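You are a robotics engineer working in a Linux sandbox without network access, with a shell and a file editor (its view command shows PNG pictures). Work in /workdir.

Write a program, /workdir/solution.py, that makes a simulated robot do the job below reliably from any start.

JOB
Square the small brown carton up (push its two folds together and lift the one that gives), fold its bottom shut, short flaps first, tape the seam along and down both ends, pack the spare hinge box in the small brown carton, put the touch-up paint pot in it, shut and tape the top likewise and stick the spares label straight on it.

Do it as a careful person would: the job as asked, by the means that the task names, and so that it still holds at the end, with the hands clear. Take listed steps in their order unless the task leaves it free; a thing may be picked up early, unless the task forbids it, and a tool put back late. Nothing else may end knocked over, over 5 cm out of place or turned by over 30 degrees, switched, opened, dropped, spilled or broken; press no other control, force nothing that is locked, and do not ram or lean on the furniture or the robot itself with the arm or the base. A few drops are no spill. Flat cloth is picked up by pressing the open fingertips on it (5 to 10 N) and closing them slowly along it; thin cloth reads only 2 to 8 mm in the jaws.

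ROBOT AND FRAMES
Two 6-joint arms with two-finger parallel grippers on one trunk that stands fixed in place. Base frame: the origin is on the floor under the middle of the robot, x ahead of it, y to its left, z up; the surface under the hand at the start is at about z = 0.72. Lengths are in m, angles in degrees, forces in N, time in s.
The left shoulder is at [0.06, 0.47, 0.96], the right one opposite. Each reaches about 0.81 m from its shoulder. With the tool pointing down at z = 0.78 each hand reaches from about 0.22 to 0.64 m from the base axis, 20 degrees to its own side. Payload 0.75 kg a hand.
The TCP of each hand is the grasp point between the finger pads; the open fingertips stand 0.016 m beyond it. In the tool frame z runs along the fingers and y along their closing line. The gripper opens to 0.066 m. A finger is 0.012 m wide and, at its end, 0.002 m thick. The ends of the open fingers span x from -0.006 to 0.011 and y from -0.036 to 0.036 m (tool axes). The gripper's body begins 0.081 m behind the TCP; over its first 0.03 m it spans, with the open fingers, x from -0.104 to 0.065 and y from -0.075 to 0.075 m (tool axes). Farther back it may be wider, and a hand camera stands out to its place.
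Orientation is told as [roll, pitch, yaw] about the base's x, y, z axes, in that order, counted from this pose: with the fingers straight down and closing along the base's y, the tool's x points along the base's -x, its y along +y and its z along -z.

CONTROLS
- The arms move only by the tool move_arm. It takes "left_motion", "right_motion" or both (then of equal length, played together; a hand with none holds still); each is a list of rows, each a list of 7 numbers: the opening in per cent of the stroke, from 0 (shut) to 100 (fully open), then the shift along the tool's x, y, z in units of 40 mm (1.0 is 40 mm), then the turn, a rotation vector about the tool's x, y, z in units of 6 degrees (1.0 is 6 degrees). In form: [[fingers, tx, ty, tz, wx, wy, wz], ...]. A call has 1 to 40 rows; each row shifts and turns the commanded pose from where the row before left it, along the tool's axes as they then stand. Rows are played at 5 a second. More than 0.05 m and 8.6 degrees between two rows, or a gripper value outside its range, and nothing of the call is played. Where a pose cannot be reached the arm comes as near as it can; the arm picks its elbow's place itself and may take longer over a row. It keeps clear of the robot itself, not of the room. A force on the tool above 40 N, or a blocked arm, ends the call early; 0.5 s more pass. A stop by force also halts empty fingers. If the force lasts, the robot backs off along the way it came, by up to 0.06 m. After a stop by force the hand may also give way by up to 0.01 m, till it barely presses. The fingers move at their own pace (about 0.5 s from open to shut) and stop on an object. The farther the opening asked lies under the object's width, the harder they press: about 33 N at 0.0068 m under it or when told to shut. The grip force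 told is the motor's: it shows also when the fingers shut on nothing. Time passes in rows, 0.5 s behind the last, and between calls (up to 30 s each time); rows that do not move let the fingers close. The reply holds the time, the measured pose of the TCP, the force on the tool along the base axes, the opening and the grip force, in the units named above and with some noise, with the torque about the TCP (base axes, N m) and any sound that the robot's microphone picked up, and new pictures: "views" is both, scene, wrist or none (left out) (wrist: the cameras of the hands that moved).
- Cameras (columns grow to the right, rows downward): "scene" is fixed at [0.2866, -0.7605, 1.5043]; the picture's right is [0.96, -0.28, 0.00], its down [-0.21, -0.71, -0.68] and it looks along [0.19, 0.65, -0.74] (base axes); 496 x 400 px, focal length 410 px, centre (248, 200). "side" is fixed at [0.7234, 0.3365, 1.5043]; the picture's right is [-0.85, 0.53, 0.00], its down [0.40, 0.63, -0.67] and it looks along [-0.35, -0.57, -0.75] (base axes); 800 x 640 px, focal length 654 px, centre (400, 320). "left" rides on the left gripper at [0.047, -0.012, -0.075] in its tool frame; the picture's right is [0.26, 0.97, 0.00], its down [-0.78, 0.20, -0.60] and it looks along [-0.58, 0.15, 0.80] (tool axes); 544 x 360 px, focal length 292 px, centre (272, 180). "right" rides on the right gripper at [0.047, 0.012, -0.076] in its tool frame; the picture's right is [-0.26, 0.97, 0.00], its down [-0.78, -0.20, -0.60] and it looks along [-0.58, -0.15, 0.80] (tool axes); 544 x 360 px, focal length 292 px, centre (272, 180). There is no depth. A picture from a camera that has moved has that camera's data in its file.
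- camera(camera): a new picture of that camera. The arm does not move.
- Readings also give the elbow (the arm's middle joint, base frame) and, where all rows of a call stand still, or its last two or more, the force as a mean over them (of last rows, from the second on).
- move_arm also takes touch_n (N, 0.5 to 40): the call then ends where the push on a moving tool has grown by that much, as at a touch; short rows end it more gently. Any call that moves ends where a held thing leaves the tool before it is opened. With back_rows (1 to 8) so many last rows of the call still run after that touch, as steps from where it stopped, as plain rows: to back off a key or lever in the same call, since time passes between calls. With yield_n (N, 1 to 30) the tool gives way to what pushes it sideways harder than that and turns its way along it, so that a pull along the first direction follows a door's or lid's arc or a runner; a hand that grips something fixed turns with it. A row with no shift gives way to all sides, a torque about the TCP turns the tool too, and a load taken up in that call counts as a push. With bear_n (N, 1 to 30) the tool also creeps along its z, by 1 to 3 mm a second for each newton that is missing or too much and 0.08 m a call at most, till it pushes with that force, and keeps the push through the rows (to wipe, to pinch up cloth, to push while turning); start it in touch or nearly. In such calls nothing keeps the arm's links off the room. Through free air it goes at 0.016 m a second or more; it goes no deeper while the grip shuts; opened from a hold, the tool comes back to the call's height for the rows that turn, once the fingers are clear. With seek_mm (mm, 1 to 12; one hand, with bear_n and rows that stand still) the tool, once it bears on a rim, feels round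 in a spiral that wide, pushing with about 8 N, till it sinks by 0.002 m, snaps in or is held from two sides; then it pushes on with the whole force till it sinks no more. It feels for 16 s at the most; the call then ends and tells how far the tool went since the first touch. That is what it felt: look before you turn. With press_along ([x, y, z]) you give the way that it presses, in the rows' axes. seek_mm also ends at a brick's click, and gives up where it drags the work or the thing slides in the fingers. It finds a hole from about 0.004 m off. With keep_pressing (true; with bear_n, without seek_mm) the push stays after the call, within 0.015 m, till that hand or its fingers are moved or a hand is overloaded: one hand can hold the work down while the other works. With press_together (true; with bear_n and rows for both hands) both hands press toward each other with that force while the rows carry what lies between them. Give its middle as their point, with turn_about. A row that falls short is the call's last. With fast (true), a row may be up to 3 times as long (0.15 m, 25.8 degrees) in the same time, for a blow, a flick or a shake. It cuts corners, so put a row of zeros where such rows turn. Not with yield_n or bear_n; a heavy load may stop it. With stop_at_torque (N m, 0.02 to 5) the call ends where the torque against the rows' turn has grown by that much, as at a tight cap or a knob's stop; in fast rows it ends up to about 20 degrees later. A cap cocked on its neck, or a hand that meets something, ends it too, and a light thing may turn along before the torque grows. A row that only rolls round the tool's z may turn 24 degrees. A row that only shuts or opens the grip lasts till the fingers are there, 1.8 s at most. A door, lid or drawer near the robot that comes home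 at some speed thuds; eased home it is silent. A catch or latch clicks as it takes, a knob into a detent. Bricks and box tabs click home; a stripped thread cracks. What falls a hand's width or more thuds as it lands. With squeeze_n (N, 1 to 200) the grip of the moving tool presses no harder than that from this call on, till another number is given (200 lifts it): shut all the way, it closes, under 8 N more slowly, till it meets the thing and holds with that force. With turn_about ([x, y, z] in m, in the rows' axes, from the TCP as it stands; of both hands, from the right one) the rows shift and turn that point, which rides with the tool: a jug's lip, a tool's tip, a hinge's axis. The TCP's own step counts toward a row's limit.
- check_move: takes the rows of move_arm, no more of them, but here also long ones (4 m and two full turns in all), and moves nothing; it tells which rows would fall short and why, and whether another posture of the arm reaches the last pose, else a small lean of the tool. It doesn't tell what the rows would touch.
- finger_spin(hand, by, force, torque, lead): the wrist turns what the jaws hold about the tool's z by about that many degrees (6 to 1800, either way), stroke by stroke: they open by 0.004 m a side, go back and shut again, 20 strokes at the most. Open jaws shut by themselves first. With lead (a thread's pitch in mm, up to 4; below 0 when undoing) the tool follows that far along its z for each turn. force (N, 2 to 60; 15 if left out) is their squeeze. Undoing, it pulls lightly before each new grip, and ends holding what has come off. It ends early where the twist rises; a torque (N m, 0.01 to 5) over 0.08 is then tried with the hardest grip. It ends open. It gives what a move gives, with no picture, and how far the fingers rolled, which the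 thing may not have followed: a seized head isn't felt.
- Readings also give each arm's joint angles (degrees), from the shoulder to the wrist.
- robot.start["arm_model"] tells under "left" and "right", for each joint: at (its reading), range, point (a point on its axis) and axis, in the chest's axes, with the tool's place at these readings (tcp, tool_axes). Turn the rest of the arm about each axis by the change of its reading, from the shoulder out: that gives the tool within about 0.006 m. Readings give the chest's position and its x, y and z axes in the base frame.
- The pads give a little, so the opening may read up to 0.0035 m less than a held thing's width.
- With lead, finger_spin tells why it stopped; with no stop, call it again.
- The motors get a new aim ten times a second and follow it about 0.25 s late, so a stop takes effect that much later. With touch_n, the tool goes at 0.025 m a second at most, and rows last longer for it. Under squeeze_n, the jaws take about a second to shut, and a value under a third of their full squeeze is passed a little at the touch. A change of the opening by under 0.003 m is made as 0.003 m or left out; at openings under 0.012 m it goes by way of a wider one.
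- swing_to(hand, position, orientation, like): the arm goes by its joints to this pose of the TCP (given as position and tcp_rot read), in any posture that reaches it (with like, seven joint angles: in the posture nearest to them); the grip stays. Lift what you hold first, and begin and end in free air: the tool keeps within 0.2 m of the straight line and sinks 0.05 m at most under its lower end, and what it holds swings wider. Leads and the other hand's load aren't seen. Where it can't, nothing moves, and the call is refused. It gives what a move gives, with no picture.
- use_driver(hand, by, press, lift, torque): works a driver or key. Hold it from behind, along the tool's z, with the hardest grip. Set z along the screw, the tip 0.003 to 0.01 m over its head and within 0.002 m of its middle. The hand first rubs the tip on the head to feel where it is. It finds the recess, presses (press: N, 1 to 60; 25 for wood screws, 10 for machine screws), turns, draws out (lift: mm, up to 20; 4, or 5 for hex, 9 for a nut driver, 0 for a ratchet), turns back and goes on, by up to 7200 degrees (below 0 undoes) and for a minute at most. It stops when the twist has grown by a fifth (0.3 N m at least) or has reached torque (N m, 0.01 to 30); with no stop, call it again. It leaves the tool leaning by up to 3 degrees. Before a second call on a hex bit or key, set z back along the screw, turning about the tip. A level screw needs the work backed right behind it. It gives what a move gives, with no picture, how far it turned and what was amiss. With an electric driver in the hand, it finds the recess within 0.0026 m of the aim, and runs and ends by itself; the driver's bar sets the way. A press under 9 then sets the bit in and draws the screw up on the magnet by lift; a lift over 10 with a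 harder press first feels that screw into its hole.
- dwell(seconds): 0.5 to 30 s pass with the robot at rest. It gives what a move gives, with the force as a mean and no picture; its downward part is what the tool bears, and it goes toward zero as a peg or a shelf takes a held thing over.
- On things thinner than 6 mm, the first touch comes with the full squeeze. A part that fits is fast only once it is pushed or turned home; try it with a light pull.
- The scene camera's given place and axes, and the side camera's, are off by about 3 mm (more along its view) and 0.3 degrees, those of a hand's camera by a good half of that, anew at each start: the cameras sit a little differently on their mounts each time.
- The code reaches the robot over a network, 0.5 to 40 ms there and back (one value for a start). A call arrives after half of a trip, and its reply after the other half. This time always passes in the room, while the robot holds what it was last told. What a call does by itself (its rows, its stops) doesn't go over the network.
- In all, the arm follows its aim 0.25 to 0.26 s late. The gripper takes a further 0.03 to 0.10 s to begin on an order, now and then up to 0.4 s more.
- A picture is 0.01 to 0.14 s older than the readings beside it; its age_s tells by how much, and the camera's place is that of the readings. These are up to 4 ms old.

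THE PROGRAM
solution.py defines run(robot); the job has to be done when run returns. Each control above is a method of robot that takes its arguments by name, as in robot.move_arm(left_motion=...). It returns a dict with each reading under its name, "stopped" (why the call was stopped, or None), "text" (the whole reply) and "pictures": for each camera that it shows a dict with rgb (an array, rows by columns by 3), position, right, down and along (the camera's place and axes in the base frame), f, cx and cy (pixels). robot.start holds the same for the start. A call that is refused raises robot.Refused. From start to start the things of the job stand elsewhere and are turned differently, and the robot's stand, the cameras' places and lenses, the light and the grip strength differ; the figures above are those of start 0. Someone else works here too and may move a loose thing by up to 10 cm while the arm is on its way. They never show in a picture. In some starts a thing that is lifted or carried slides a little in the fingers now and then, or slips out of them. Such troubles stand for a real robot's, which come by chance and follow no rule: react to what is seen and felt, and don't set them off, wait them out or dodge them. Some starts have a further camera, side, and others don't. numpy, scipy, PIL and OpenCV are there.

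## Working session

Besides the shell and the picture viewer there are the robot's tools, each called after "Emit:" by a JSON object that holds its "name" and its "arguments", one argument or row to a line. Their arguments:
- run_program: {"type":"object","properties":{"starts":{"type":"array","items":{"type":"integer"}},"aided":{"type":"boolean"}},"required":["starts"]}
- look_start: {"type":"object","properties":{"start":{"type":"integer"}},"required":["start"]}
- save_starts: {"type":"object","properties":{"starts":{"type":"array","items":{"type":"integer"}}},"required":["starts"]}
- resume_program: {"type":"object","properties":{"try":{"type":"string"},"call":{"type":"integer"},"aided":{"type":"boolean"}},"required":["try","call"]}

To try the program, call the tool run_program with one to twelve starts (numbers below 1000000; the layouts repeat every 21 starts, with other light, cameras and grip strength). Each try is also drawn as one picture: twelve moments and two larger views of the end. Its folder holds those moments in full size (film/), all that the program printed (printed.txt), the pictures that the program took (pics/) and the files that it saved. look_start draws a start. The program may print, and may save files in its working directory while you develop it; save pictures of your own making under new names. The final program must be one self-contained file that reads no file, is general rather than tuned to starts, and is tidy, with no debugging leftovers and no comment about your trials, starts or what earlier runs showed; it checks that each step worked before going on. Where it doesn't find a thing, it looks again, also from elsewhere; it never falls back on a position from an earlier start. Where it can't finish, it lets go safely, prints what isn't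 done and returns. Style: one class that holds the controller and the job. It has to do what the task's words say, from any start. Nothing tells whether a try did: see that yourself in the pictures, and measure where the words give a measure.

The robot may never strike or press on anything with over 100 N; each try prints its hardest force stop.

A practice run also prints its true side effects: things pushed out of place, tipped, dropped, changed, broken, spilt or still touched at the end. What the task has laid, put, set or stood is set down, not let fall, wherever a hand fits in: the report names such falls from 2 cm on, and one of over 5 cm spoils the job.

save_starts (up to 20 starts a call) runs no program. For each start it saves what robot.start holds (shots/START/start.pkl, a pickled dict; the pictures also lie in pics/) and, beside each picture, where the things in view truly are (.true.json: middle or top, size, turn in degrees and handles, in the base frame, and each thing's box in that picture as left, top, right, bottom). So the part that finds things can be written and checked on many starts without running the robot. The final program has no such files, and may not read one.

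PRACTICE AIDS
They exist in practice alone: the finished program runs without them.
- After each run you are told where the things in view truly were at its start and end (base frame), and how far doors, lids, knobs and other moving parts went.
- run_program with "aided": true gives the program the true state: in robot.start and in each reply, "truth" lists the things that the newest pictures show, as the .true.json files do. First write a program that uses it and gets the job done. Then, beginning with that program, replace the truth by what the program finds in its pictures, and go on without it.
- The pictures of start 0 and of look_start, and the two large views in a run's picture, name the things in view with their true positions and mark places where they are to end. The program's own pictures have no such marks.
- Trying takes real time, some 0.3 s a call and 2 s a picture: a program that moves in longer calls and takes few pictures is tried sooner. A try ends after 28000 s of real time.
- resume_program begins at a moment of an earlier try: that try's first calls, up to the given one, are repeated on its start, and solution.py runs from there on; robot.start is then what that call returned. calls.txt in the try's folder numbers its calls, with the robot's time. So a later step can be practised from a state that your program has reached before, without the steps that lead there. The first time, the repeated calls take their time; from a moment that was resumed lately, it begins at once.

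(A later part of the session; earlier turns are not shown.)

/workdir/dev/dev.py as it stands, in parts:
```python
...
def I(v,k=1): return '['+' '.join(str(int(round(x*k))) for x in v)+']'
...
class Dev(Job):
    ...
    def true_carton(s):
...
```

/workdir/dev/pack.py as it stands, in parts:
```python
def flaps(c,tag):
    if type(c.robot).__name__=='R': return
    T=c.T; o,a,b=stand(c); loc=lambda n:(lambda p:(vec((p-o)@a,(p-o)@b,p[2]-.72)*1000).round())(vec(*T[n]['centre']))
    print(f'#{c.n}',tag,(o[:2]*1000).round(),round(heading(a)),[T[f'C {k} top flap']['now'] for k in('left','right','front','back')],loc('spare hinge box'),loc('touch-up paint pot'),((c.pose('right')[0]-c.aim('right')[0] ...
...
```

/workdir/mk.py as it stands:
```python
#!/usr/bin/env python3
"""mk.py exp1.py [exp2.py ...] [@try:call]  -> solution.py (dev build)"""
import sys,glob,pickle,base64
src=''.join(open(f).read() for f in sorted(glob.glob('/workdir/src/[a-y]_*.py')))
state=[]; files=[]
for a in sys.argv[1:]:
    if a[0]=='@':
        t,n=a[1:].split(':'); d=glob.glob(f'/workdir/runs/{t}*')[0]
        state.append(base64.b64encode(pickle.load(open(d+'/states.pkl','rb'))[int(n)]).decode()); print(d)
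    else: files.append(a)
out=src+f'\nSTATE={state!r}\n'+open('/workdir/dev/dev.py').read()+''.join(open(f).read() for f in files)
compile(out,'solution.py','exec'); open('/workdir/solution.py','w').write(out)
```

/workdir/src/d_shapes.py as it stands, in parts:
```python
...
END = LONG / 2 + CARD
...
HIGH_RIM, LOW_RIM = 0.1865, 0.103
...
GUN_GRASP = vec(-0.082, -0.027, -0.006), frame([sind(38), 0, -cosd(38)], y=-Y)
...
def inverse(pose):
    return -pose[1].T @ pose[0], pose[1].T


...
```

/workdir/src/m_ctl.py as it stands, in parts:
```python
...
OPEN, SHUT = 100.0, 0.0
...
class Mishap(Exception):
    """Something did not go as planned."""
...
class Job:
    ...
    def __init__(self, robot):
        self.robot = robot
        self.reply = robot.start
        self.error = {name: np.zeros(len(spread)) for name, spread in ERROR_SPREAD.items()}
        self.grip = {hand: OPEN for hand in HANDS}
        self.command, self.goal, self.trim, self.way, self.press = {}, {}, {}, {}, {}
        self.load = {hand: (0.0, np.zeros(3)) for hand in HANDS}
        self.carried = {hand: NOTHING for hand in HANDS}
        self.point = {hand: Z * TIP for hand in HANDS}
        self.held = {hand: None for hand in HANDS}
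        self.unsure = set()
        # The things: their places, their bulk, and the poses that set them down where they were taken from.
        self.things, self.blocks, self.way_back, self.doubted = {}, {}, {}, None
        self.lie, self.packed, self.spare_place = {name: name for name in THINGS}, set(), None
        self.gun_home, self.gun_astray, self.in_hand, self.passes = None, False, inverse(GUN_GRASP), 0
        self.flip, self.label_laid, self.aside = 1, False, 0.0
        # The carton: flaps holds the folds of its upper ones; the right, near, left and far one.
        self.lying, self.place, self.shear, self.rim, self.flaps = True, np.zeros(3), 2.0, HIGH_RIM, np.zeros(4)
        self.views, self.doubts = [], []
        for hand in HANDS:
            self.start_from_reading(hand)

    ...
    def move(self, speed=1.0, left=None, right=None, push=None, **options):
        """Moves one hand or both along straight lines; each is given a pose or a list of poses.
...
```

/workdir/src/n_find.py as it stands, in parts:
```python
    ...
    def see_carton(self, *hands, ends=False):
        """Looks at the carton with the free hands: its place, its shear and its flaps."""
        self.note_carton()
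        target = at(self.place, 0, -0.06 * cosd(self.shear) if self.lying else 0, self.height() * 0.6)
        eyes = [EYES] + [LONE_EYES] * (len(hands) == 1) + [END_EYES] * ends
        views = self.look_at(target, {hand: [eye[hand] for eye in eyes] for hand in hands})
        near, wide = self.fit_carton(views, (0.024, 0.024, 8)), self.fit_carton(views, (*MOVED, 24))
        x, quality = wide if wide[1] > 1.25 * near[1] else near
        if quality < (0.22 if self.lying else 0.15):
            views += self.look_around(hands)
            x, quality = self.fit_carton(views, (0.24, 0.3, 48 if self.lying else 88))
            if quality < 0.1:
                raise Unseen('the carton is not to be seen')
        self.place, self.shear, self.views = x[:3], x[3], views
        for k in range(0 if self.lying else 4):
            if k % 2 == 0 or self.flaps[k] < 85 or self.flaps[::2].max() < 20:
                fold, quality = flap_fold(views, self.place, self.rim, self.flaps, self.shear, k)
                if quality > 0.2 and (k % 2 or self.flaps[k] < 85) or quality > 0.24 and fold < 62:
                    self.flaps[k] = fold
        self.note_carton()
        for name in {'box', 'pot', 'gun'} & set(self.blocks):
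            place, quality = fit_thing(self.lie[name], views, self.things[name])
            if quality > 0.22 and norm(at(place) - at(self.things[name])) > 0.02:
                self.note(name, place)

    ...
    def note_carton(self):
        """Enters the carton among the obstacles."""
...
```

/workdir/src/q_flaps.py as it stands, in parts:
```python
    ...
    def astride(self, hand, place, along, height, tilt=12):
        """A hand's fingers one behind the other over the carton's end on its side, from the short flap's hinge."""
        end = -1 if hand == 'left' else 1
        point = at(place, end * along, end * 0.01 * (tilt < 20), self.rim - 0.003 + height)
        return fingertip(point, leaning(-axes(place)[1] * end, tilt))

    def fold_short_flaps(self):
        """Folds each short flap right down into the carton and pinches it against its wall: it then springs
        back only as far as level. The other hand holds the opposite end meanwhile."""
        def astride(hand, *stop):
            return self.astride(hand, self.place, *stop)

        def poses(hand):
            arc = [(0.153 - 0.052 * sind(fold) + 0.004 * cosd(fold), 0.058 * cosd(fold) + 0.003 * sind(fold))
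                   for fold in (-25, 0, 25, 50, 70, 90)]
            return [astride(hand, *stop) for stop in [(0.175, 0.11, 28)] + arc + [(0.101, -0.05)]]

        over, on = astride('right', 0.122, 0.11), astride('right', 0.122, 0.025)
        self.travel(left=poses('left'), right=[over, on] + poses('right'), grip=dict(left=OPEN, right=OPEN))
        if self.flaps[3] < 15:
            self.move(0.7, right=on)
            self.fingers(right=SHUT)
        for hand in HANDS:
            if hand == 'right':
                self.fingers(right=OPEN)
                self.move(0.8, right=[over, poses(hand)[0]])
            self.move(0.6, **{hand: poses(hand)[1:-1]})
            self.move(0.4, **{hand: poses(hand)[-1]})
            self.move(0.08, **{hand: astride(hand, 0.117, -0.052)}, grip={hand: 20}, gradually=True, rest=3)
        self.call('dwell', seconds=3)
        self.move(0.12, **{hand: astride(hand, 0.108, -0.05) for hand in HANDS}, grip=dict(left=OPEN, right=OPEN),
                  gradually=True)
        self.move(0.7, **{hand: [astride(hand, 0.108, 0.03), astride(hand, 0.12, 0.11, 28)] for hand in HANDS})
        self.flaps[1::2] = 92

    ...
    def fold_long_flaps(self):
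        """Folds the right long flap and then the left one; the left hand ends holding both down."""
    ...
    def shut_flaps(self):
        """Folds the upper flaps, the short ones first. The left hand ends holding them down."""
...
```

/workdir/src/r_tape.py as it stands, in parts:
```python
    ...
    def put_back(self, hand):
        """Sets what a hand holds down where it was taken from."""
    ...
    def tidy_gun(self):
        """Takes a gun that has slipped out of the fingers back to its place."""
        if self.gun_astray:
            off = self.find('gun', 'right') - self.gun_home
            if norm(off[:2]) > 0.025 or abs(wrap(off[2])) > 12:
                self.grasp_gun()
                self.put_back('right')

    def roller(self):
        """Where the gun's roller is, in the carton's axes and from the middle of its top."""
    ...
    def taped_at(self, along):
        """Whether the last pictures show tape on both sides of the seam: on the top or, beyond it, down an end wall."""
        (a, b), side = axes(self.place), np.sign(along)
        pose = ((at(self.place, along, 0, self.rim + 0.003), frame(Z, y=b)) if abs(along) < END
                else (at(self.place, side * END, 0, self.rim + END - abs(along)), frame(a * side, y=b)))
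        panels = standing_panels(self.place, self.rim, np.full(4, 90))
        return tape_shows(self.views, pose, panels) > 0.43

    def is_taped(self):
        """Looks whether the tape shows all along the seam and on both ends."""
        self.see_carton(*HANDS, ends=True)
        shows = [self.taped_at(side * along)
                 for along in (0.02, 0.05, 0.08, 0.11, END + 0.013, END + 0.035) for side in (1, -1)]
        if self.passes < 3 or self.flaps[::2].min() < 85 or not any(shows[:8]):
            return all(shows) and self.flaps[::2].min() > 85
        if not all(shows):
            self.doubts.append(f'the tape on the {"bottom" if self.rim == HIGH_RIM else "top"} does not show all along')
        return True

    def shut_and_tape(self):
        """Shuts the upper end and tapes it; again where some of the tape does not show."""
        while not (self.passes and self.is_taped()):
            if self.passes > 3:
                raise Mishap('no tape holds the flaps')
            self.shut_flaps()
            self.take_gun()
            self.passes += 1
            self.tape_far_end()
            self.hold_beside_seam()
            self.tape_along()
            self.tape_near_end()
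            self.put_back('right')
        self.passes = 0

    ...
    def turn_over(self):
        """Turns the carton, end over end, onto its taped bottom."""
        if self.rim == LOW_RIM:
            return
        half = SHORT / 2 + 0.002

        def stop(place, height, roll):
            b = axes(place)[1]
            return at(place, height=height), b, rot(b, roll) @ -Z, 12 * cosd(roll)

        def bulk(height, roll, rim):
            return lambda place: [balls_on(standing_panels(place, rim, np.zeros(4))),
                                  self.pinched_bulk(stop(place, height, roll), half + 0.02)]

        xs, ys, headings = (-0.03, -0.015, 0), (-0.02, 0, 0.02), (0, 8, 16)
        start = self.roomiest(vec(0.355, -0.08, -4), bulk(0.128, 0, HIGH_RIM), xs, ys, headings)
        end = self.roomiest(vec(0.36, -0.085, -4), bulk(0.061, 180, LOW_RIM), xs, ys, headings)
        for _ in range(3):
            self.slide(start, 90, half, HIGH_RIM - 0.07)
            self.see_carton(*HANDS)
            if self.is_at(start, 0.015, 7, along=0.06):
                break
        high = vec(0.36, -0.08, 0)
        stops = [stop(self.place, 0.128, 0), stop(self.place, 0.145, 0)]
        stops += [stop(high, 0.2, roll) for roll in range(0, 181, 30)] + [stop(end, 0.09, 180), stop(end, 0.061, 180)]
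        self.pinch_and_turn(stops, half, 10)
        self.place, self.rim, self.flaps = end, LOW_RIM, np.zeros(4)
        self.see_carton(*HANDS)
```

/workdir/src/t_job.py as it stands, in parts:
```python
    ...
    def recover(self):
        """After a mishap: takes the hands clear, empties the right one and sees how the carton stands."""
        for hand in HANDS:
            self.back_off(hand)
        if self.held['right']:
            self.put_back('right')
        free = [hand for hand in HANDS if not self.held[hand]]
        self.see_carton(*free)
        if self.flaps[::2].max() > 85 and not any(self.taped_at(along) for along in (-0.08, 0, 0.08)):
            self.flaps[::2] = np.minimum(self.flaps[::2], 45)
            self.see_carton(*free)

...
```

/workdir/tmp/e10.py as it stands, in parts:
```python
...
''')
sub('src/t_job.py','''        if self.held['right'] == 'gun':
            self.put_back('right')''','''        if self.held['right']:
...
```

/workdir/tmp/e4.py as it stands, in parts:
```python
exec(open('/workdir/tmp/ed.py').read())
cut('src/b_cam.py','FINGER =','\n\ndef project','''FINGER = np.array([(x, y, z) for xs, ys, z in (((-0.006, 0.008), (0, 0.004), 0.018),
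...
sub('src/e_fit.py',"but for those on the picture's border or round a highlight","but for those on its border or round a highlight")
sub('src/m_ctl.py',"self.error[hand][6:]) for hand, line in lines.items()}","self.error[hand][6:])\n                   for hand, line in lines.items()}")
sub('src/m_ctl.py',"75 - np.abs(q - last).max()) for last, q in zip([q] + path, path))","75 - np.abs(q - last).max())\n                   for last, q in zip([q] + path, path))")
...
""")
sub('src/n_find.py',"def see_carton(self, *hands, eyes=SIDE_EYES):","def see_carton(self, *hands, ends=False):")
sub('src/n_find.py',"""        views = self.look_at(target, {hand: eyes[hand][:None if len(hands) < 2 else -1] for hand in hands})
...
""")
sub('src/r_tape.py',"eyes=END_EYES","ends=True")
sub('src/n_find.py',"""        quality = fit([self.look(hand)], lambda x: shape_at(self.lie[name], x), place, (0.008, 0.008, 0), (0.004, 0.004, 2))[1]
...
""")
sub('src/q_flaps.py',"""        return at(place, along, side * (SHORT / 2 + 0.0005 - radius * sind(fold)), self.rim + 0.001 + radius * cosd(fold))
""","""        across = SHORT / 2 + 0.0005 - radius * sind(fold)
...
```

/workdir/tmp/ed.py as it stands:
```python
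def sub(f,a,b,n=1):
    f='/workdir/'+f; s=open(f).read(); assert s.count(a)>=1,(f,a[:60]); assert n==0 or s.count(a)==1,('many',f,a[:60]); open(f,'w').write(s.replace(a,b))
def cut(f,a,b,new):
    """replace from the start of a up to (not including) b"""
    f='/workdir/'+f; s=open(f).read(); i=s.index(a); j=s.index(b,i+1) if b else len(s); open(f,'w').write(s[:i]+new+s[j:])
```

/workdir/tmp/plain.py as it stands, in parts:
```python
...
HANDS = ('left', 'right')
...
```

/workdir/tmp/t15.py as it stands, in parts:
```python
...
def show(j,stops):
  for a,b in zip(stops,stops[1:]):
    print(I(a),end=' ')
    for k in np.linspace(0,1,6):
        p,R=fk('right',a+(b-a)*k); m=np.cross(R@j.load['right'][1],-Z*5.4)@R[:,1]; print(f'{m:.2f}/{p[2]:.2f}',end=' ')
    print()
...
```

```bash
cd /workdir; grep -h "see shut_flaps" runs/08[45]_start*/trace.txt | awk '$NF+0>80' | sed -E 's/.* q \[[^]]*\] //; s/err \[[^]]*\]//' | sed -E 's/[02]:[-0-9]+\/[-0-9]+ //g' | paste - - ; grep -n "fold_short" runs/085_start19/trace.txt | sed -E 's/C\[[^]]*\] -?[0-9]+ t[0-9]+//; s/^[0-9]+://' | head -16; grep -E "^ *(13[0-9]|14[0-9]) " runs/085_start19/calls.txt | cut -c1-60 | head -20
```

```text
1:4/13 3:109/11  88 [-1 112 -1 113]	1:5/16 3:99/17  90 [1 100 0 98]
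1:110/20 3:110/22  88 [-1 111 -1 111]	1:100/12 3:98/19  88 [1 101 1 97]
1:109/18 3:76/7  88 [-1 110 1 111]	1:99/14 3:101/19  88 [1 102 -1 98]
1:115/14 3:111/18  88 [-1 112 -2 112]	1:4/10 3:99/17  88 [0 103 0 98]
1:111/14 3:5/11  88 [-1 112 -1 112]	1:0/10 3:99/15  88 [1 103 0 96]
1:111/11 3:112/15  88 [-1 112 -1 112]	1:27/10 3:99/18  88 [0 102 0 96]
1:-18/12 3:101/14  88 [-1 104 -1 99]	1:27/10 3:101/21  88 [1 102 0 99]
1:-18/9 3:4/13  88 [-1 112 0 113]	1:26/13 3:3/14  88 [0 103 0 98]
1:-16/12 3:5/15  88 [-1 112 -1 112]	1:4/8 3:103/16  88 [0 102 0 99]
1:111/15 3:134/12  88 [-1 112 -1 112]	1:26/12 3:100/16  88 [0 102 0 99]
1:112/21 3:111/15  88 [-1 113 -2 113]	1:99/13 3:96/17  88 [1 100 1 98]
1:111/15 3:5/12  88 [-1 111 0 111]	1:27/12 3:100/18  88 [1 101 0 97]
#134 fold_short_flaps:1690  w90 L[1 -1 0][1 -2 4]  [338 -78 -30][1 0 0 0]
#135 fold_short_flaps:1690  w90  R[-2 1 5][-8 -6 -4] [338 -78 -30][1 0 0 0]
#136 fold_short_flaps:1692  w90  R[-2 0 1][1 0 3] [338 -78 -30][1 0 0 0]
#137 fold_short_flaps:1693  w90  R[-2 0 0][-1 -1 5] [338 -78 -29][1 0 0 0]
#138 fold_short_flaps:1698  w87 L[-8 -8 12][-2 0 14]  [340 -86 -27][-4 74 0 0]
#139 fold_short_flaps:1699  w88 L[1 -3 1][2 -4 6]  [342 -86 -27][-1 136 0 0]
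#140 fold_short_flaps:1700  w87 L[2 0 -2][4 -6 -2]  [338 -82 -27][-1 170 0 0]
#141 fold_short_flaps:1696  w87  R[-1 0 0][-3 -2 -1] [338 -82 -27][-1 170 0 0]
#142 fold_short_flaps:1697  w87  R[2 0 -2][11 6 2] [337 -82 -27][-1 170 0 0]
#143 fold_short_flaps:1698  w87  R[7 -5 12][1 -2 15] [334 -82 -27][-1 170 -4 74]
#144 fold_short_flaps:1699  w88  R[0 1 4][0 0 7] [335 -82 -27][-1 170 -3 134]
#145 fold_short_flaps:1700  w86  R[-1 5 2][-7 -5 2] [336 -79 -25][-1 171 -2 170]
#147 fold_short_flaps:1702  w86 L[-1 -2 0][-4 10 0] R[-1 1 -2][7 7 -3] [338 -78 -26][-1 140 -2 140]
#148 fold_short_flaps:1704  w88 L[0 -2 -1][5 -12 2] R[-1 1 0][7 6 2] [336 -77 -26][-1 113 -2 113]
#373 fold_short_flaps:1690  w88 L[2 1 1][1 -1 3]  [378 -92 -34][0 0 0 0]
#374 fold_short_flaps:1690  w88  R[-2 -1 0][-7 -6 0] [378 -92 -34][0 0 0 0]
130 282.1 s move_arm
131 282.1 s camera
132 282.1 s camera
133 282.2 s camera
134 286.1 s move_arm
135 288.3 s move_arm
136 289.8 s move_arm
137 291.3 s move_arm
138 294.9 s move_arm
139 296.4 s move_arm
140 299.5 s move_arm
141 301.4 s move_arm
142 303.6 s move_arm
143 307.1 s move_arm
144 308.6 s move_arm
145 311.2 s move_arm
146 314.7 s dwell
147 315.8 s move_arm
148 318.0 s move_arm
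149 320.5 s move_arm
```

```bash
cd /workdir; for r in 085_start19 085_start150 084_start7; do grep "fold_short" runs/$r/trace.txt | sed -E 's/.*\]\[([-0-9]+) ([-0-9]+) ([-0-9]+) ([-0-9]+)\]$/\2,\4/' | tr '\n' ' '; echo; done; grep "fold_short" runs/085_start19/trace.txt | sed -E 's/C\[[^]]*\] -?[0-9]+ t[0-9]+//' | tail -13; grep -E "fold_long|turn_over|pinch_and|put_in" runs/085_start19/trace.txt | sed -E 's/^(#[0-9]+ [a-z_]+).*\]\[([-0-9]+) ([-0-9]+) ([-0-9]+) ([-0-9]+)\].*/\1 \3,\5/' | awk '{if($3!=l)printf "%s; ",$0; l=$3}' | cut -c1-900
```

```text
0,0 0,0 0,0 0,0 74,0 136,0 170,0 170,0 170,0 170,74 170,134 171,170 140,140 113,113 0,0 0,0 0,0 0,0 85,0 129,0 #379 STOP fold_short_flaps:1700 stopped in row 10 (left hand): the held thing left the tool; the commanded pose is now the 166,0 166,0 166,0 166,74 166,127 #384 STOP fold_short_flaps:1700 stopped in row 8 (right hand): the held thing left the tool; the commanded pose is now the 166,164 128,137 100,98 
0,0 0,0 0,0 0,0 80,0 134,0 170,0 170,0 170,0 170,71 171,135 171,170 138,141 112,112 0,0 0,0 0,0 0,0 82,0 130,0 #385 STOP fold_short_flaps:1700 stopped in row 10 (left hand): the held thing left the tool; the commanded pose is now the 166,0 166,0 166,0 166,75 166,127 #390 STOP fold_short_flaps:1700 stopped in row 10 (right hand): the held thing left the tool; the commanded pose is now th 168,166 127,137 102,99 
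0,0 0,0 0,0 0,0 66,1 137,1 170,1 170,1 170,1 170,79 170,132 #154 STOP fold_short_flaps:1673 stopped in row 8 (right hand): the held thing left the tool; the commanded pose is now the 170,170 129,134 112,112 0,0 0,0 0,0 0,1 81,1 130,1 #391 STOP fold_short_flaps:1673 stopped in row 10 (left hand): the held thing left the tool; the commanded pose is now the 168,0 169,0 169,0 167,74 167,126 #396 STOP fold_short_flaps:1673 stopped in row 9 (right hand): the held thing left the tool; the commanded pose is now the 166,168 126,136 102,96 
#376 fold_short_flaps:1693  w88  R[-2 -1 -2][-3 -2 4] [378 -92 -34][0 0 0 0]
#377 fold_short_flaps:1698  w88 L[-3 -2 4][-7 12 5]  [379 -95 -33][0 85 0 0]
#378 fold_short_flaps:1699  w88 L[1 -5 8][2 0 8]  [379 -95 -33][0 129 0 0]
#379 STOP fold_short_flaps:1700 stopped in row 10 (left hand): the held thing left the tool; the commanded pose is now the
#379 fold_short_flaps:1700  w88 L[3 -4 9][2 -5 1]  [382 -96 -34][2 166 0 0]
#380 fold_short_flaps:1696  w88  R[0 0 0][-2 -1 -1] [382 -96 -34][2 166 0 0]
#381 fold_short_flaps:1697  w88  R[2 0 8][11 4 -1] [382 -96 -34][2 166 0 0]
#382 fold_short_flaps:1698  w88  R[6 -1 15][0 -2 7] [380 -96 -34][2 166 0 74]
#383 fold_short_flaps:1699  w88  R[5 5 12][1 1 6] [380 -96 -34][2 166 0 127]
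#384 STOP fold_short_flaps:1700 stopped in row 8 (right hand): the held thing left the tool; the commanded pose is now the
#384 fold_short_flaps:1700  w88  R[4 6 11][-6 -3 0] [378 -96 -34][1 166 0 164]
#386 fold_short_flaps:1702  w88 L[3 -6 13][-6 11 3] R[5 1 6][4 2 1] [378 -96 -34][1 128 2 137]
#387 fold_short_flaps:1704  w88 L[0 -3 7][8 -12 -1] R[0 -1 9][9 6 -1] [378 -96 -34][1 100 1 98]
#100 pinch_and_turn:1563 C[341 -91 722] -90 t0 w90  R[-1 -1 -4][0 1 3] ; #104 pinch_and_turn:1567 C[344 -92 722] -90 t0 w90 L[4 1 -1][-4 17 5] R[1 -1 -1][-2 -12 5] ; #105 pinch_and_turn:1569 C[342 -91 780] -90 t1 w89 L[1 1 -5][5 4 -9] R[-1 -1 -2][2 -8 -9] ; #106 pinch_and_turn:1569 C[326 -90 828] -89 t15 w88 L[-1 0 -5][3 7 -8] R[1 -1 0][0 -12 -7] ; #107 pinch_and_turn:1569 C[280 -90 858] -89 t49 w88 L[0 1 -4][-2 13 -8] R[2 0 2][-1 -12 -7] ; #108 pinch_and_turn:1569 C[258 -90 918] -89 t89 w89 L[1 0 -3][-5 16 3] R[2 -1 0][-5 -13 2] ; #110 pinch_and_turn:1569 C[259 -91 857] -90 t89 w90 L[4 0 2][-6 17 6] R[1 -1 2][-4 -13 4] ; #111 pinch_and_turn:1572 C[260 -91 856] -90 t90 w90 L[5 0 1][-4 5 3] R[2 -2 1][-2 -3 6] ; #159 fold_long_flap 110,110; #160 fold_long_flap 109,109; #161 fold_long_flap 108,108; #162 fold_long_flap 104,100; #170 see fold_long_flaps:1743 [345 -72 -25] 92 off [8 6 1] q [19
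```

```bash
cd /workdir; cat > tmp/e5.py <<'EOF'
exec(open('/workdir/tmp/ed.py').read())
sub('src/q_flaps.py','''    def fold_short_flaps(self):
        """Folds each short flap right down into the carton and pinches it against its wall: it then springs
        back only as far as level. The other hand holds the opposite end meanwhile."""
''','''    def fold_short_flaps(self):
        """Folds each short flap down into the carton and pinches it toward its wall: it then springs back only
        as far as level, and is pinched closer if it does not. The other hand holds the opposite end meanwhile."""
''')
sub('src/q_flaps.py','''            self.move(0.08, **{hand: astride(hand, 0.117, -0.052)}, grip={hand: 20}, gradually=True, rest=3)
''','''            pinch = astride(hand, END - gap / 2, -0.052)
            if not self.move(0.06, **{hand: pinch}, grip={hand: OPEN * gap / 0.066}, gradually=True, rest=3):
                self.move(0.2, **{hand: pinch}, rest=2)
''')
sub('src/q_flaps.py',"        over, on = astride('right', 0.122, 0.11)","        gap = 0.023 if self.flaps[1::2].max() < 15 else 0.015\n        over, on = astride('right', 0.122, 0.11)")
# taped flag
sub('src/m_ctl.py',"self.gun_home, self.gun_astray, self.in_hand, self.passes = None, False, inverse(GUN_GRASP), 0","self.gun_home, self.gun_astray, self.in_hand = None, False, inverse(GUN_GRASP)")
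sub('src/m_ctl.py',"        self.views, self.doubts = [], []","        self.taped, self.passes, self.views, self.doubts = False, 0, [], []")
sub('src/n_find.py',"for k in range(0 if self.lying else 4):","for k in range(0 if self.lying or self.taped else 4):")
cut('src/r_tape.py','    def is_taped(self):','            self.shut_flaps()','''    def check_tape(self):
        """Looks whether the tape shows all along the seam and on both ends. After three passes, less will do."""
        self.see_carton(*HANDS, ends=True)
        shows = [self.taped_at(side * along)
                 for along in (0.02, 0.05, 0.08, 0.11, END + 0.013, END + 0.035) for side in (1, -1)]
        self.taped = all(shows) or self.passes > 2 and self.flaps[::2].min() > 85 and any(shows[:8])
        if self.taped:
            self.flaps, self.passes = np.full(4, 90.0), 0
            self.note_carton()
        if self.taped and not all(shows):
            self.doubts.append(f'the tape on the {"bottom" if self.rim == HIGH_RIM else "top"} does not show all along')

    def shut_and_tape(self):
        """Shuts the upper end and tapes it; again where some of the tape does not show."""
        if self.passes:
            self.check_tape()
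        while not self.taped:
            if self.passes > 3:
                raise Mishap('no tape holds the flaps')
''')
sub('src/r_tape.py',"""            self.put_back('right')
        self.passes = 0
""","""            self.put_back('right')
            self.check_tape()
""")
sub('src/r_tape.py',"self.place, self.rim, self.flaps = end, LOW_RIM, np.zeros(4)","self.place, self.rim, self.flaps, self.taped = end, LOW_RIM, np.zeros(4), False")
sub('src/t_job.py',"if self.flaps[::2].max() > 85 and not any(self.taped_at(along) for along in (-0.08, 0, 0.08)):","if self.flaps[::2].max() > 85 and not (self.taped or any(self.taped_at(along) for along in (-0.08, 0, 0.08))):")
EOF
python3 tmp/e5.py; cat > dev/x4.py <<'EOF'
def experiment(c):
    c.fold_short_flaps(); print('SHORT',I(c.true_carton()['flaps'])); c.see_carton(*HANDS); c.flaps[1::2]=np.maximum(c.flaps[1::2],90); c.fold_long_flaps(); print('LONG',I(c.true_carton()['flaps']))
EOF
grep -m1 "fold_short" runs/085_start150/trace.txt | cut -c1-20;  grep "fold_short" runs/085_start150/trace.txt | sed -n '15p' | cut -c1-20; ./mk.py dev/x4.py @085_start19:133 @085_start19:372
```

```text
#143 fold_short_flap
#379 fold_short_flap
/workdir/runs/085_start19
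/workdir/runs/085_start19
```

Emit:
{"name": "resume_program", "arguments": {
  "try": "085_start19",
  "call": 372,
  "aided": true
}}

```text
start 19: the program ran to its end; ended at 802 s after 52 calls; force stops 0; side effects: spares carton back top is still touched; spares carton front top is still touched; picture: runs/086_start19/film.png
truly, at the start (base frame, m): spare hinge box middle [0.42, -0.46, 0.741], turned 0.0 degrees; small brown carton inside top [0.365, -0.105, 0.808], turned -90.0 degrees; touch-up paint pot middle [0.54, -0.46, 0.748], turned -90.0 degrees; spares label middle [0.494, 0.11, 0.795], turned -90.0 degrees; small brown carton left bottom flap middle [0.32, -0.07, 0.729], turned to 0.0 degrees (shut 90.0, open 0.0); small brown carton left wall middle [0.41, -0.07, 0.729], turned to 2.0 degrees (shut 90.0, open 0.0); small brown carton front bottom flap middle [0.316, -0.105, 0.722], turned to 0.0 degrees (shut 90.0, open 0.0); label feeder middle [0.52, 0.11, 0.757], turned -90.0 degrees; small brown carton left top flap middle [0.5, -0.07, 0.729], turned to 0.0 degrees (shut 90.0, open 0.0); small brown carton front top flap middle [0.504, -0.105, 0.722], turned to 0.0 degrees (shut 90.0, open 0.0); small brown carton back wall middle [0.41, -0.275, 0.732], turned to 178.0 degrees (shut 90.0, open 0.0); small brown carton right wall middle [0.41, -0.31, 0.725], turned to 2.0 degrees (shut 90.0, open 0.0); small brown carton back bottom flap middle [0.316, -0.275, 0.732], turned to 0.0 degrees (shut 90.0, open 0.0); small brown carton right bottom flap middle [0.32, -0.31, 0.725], turned to -0.0 degrees (shut 90.0, open 0.0); small brown carton right top flap middle [0.5, -0.31, 0.725], turned to -0.0 degrees (shut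 90.0, open 0.0); small brown carton back top flap middle [0.504, -0.275, 0.732], turned to 0.0 degrees (shut 90.0, open 0.0)
truly, at the end (base frame, m): small brown carton middle [0.341, -0.169, 0.772], turned 146.0 degrees; spare hinge box middle [0.373, -0.122, 0.745], turned -125.0 degrees; small brown carton inside top [0.39, -0.098, 0.728], turned 146.0 degrees; touch-up paint pot middle [0.41, -0.065, 0.751], turned -81.0 degrees; spares label middle [0.494, 0.11, 0.795], turned -90.0 degrees; small brown carton right top flap middle [0.323, -0.051, 0.814], turned to 96.1 degrees (shut 90.0, open 0.0); small brown carton back top flap middle [0.411, -0.059, 0.823], turned to 90.5 degrees (shut 90.0, open 0.0); small brown carton right wall middle [0.287, -0.028, 0.772], turned to 88.5 degrees (shut 90.0, open 0.0); small brown carton front top flap middle [0.365, -0.134, 0.823], turned to 90.4 degrees (shut 90.0, open 0.0); small brown carton right bottom flap middle [0.323, -0.051, 0.73], turned to 95.9 degrees (shut 90.0, open 0.0); small brown carton back wall middle [0.435, -0.024, 0.772], turned to 91.5 degrees (shut 90.0, open 0.0); small brown carton back bottom flap middle [0.411, -0.059, 0.722], turned to 90.0 degrees (shut 90.0, open 0.0); small brown carton front bottom flap middle [0.365, -0.134, 0.722], turned to 90.3 degrees (shut 90.0, open 0.0); small brown carton left top flap middle [0.452, -0.142, 0.817], turned to 92.6 degrees (shut 90.0, open 0.0); small brown carton left bottom flap middle [0.453, -0.142, 0.733], turned to 99.9 degrees (shut 90.0, open 0.0); small brown carton left wall middle [0.489, -0.165, 0.772], turned to 88.5 degrees (shut 90.0, open 0.0)
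truly, parts that move: small brown carton left bottom flap turns from 90 (shut) to 0 (open) degrees: 0 at the start, 0 to 170.8 on the way, 99.9 at the end; small brown carton left wall turns from 90 (shut) to 0 (open) degrees: 2 at the start, 2 to 135 on the way, 88.5 at the end; small brown carton front bottom flap turns from 90 (shut) to 0 (open) degrees: 0 at the start, -3.7 to 90.8 on the way, 90.3 at the end; small brown carton left top flap turns from 90 (shut) to 0 (open) degrees: 0 at the start, -0.3 to 156.2 on the way, 92.6 at the end; small brown carton front top flap turns from 90 (shut) to 0 (open) degrees: 0 at the start, -0.3 to 90.4 on the way, 90.4 at the end; small brown carton back wall turns from 90 (shut) to 0 (open) degrees: 178 at the start, 45 to 178 on the way, 91.5 at the end; small brown carton right wall turns from 90 (shut) to 0 (open) degrees: 2 at the start, 2 to 135 on the way, 88.5 at the end; small brown carton back bottom flap turns from 90 (shut) to 0 (open) degrees: 0 at the start, -3.8 to 90.8 on the way, 90 at the end
SHORT [1 96 0 91]
LONG [90 96 90 93]
```

```bash
cd /workdir && ls && wc -l src/*.py && awk 'length>120' src/*.py
```

```text
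L
b.sh
dev
dry.py
dryall.sh
mk.py
old
pics
runs
shots
solution.py
src
start0
tmp
tools_montage.py
   175 src/a_geom.py
    76 src/b_cam.py
    42 src/c_body.py
   146 src/d_shapes.py
   272 src/e_fit.py
   473 src/m_ctl.py
   181 src/n_find.py
   252 src/p_square.py
   163 src/q_flaps.py
   262 src/r_tape.py
   189 src/s_pack.py
    70 src/t_job.py
  2301 total
```

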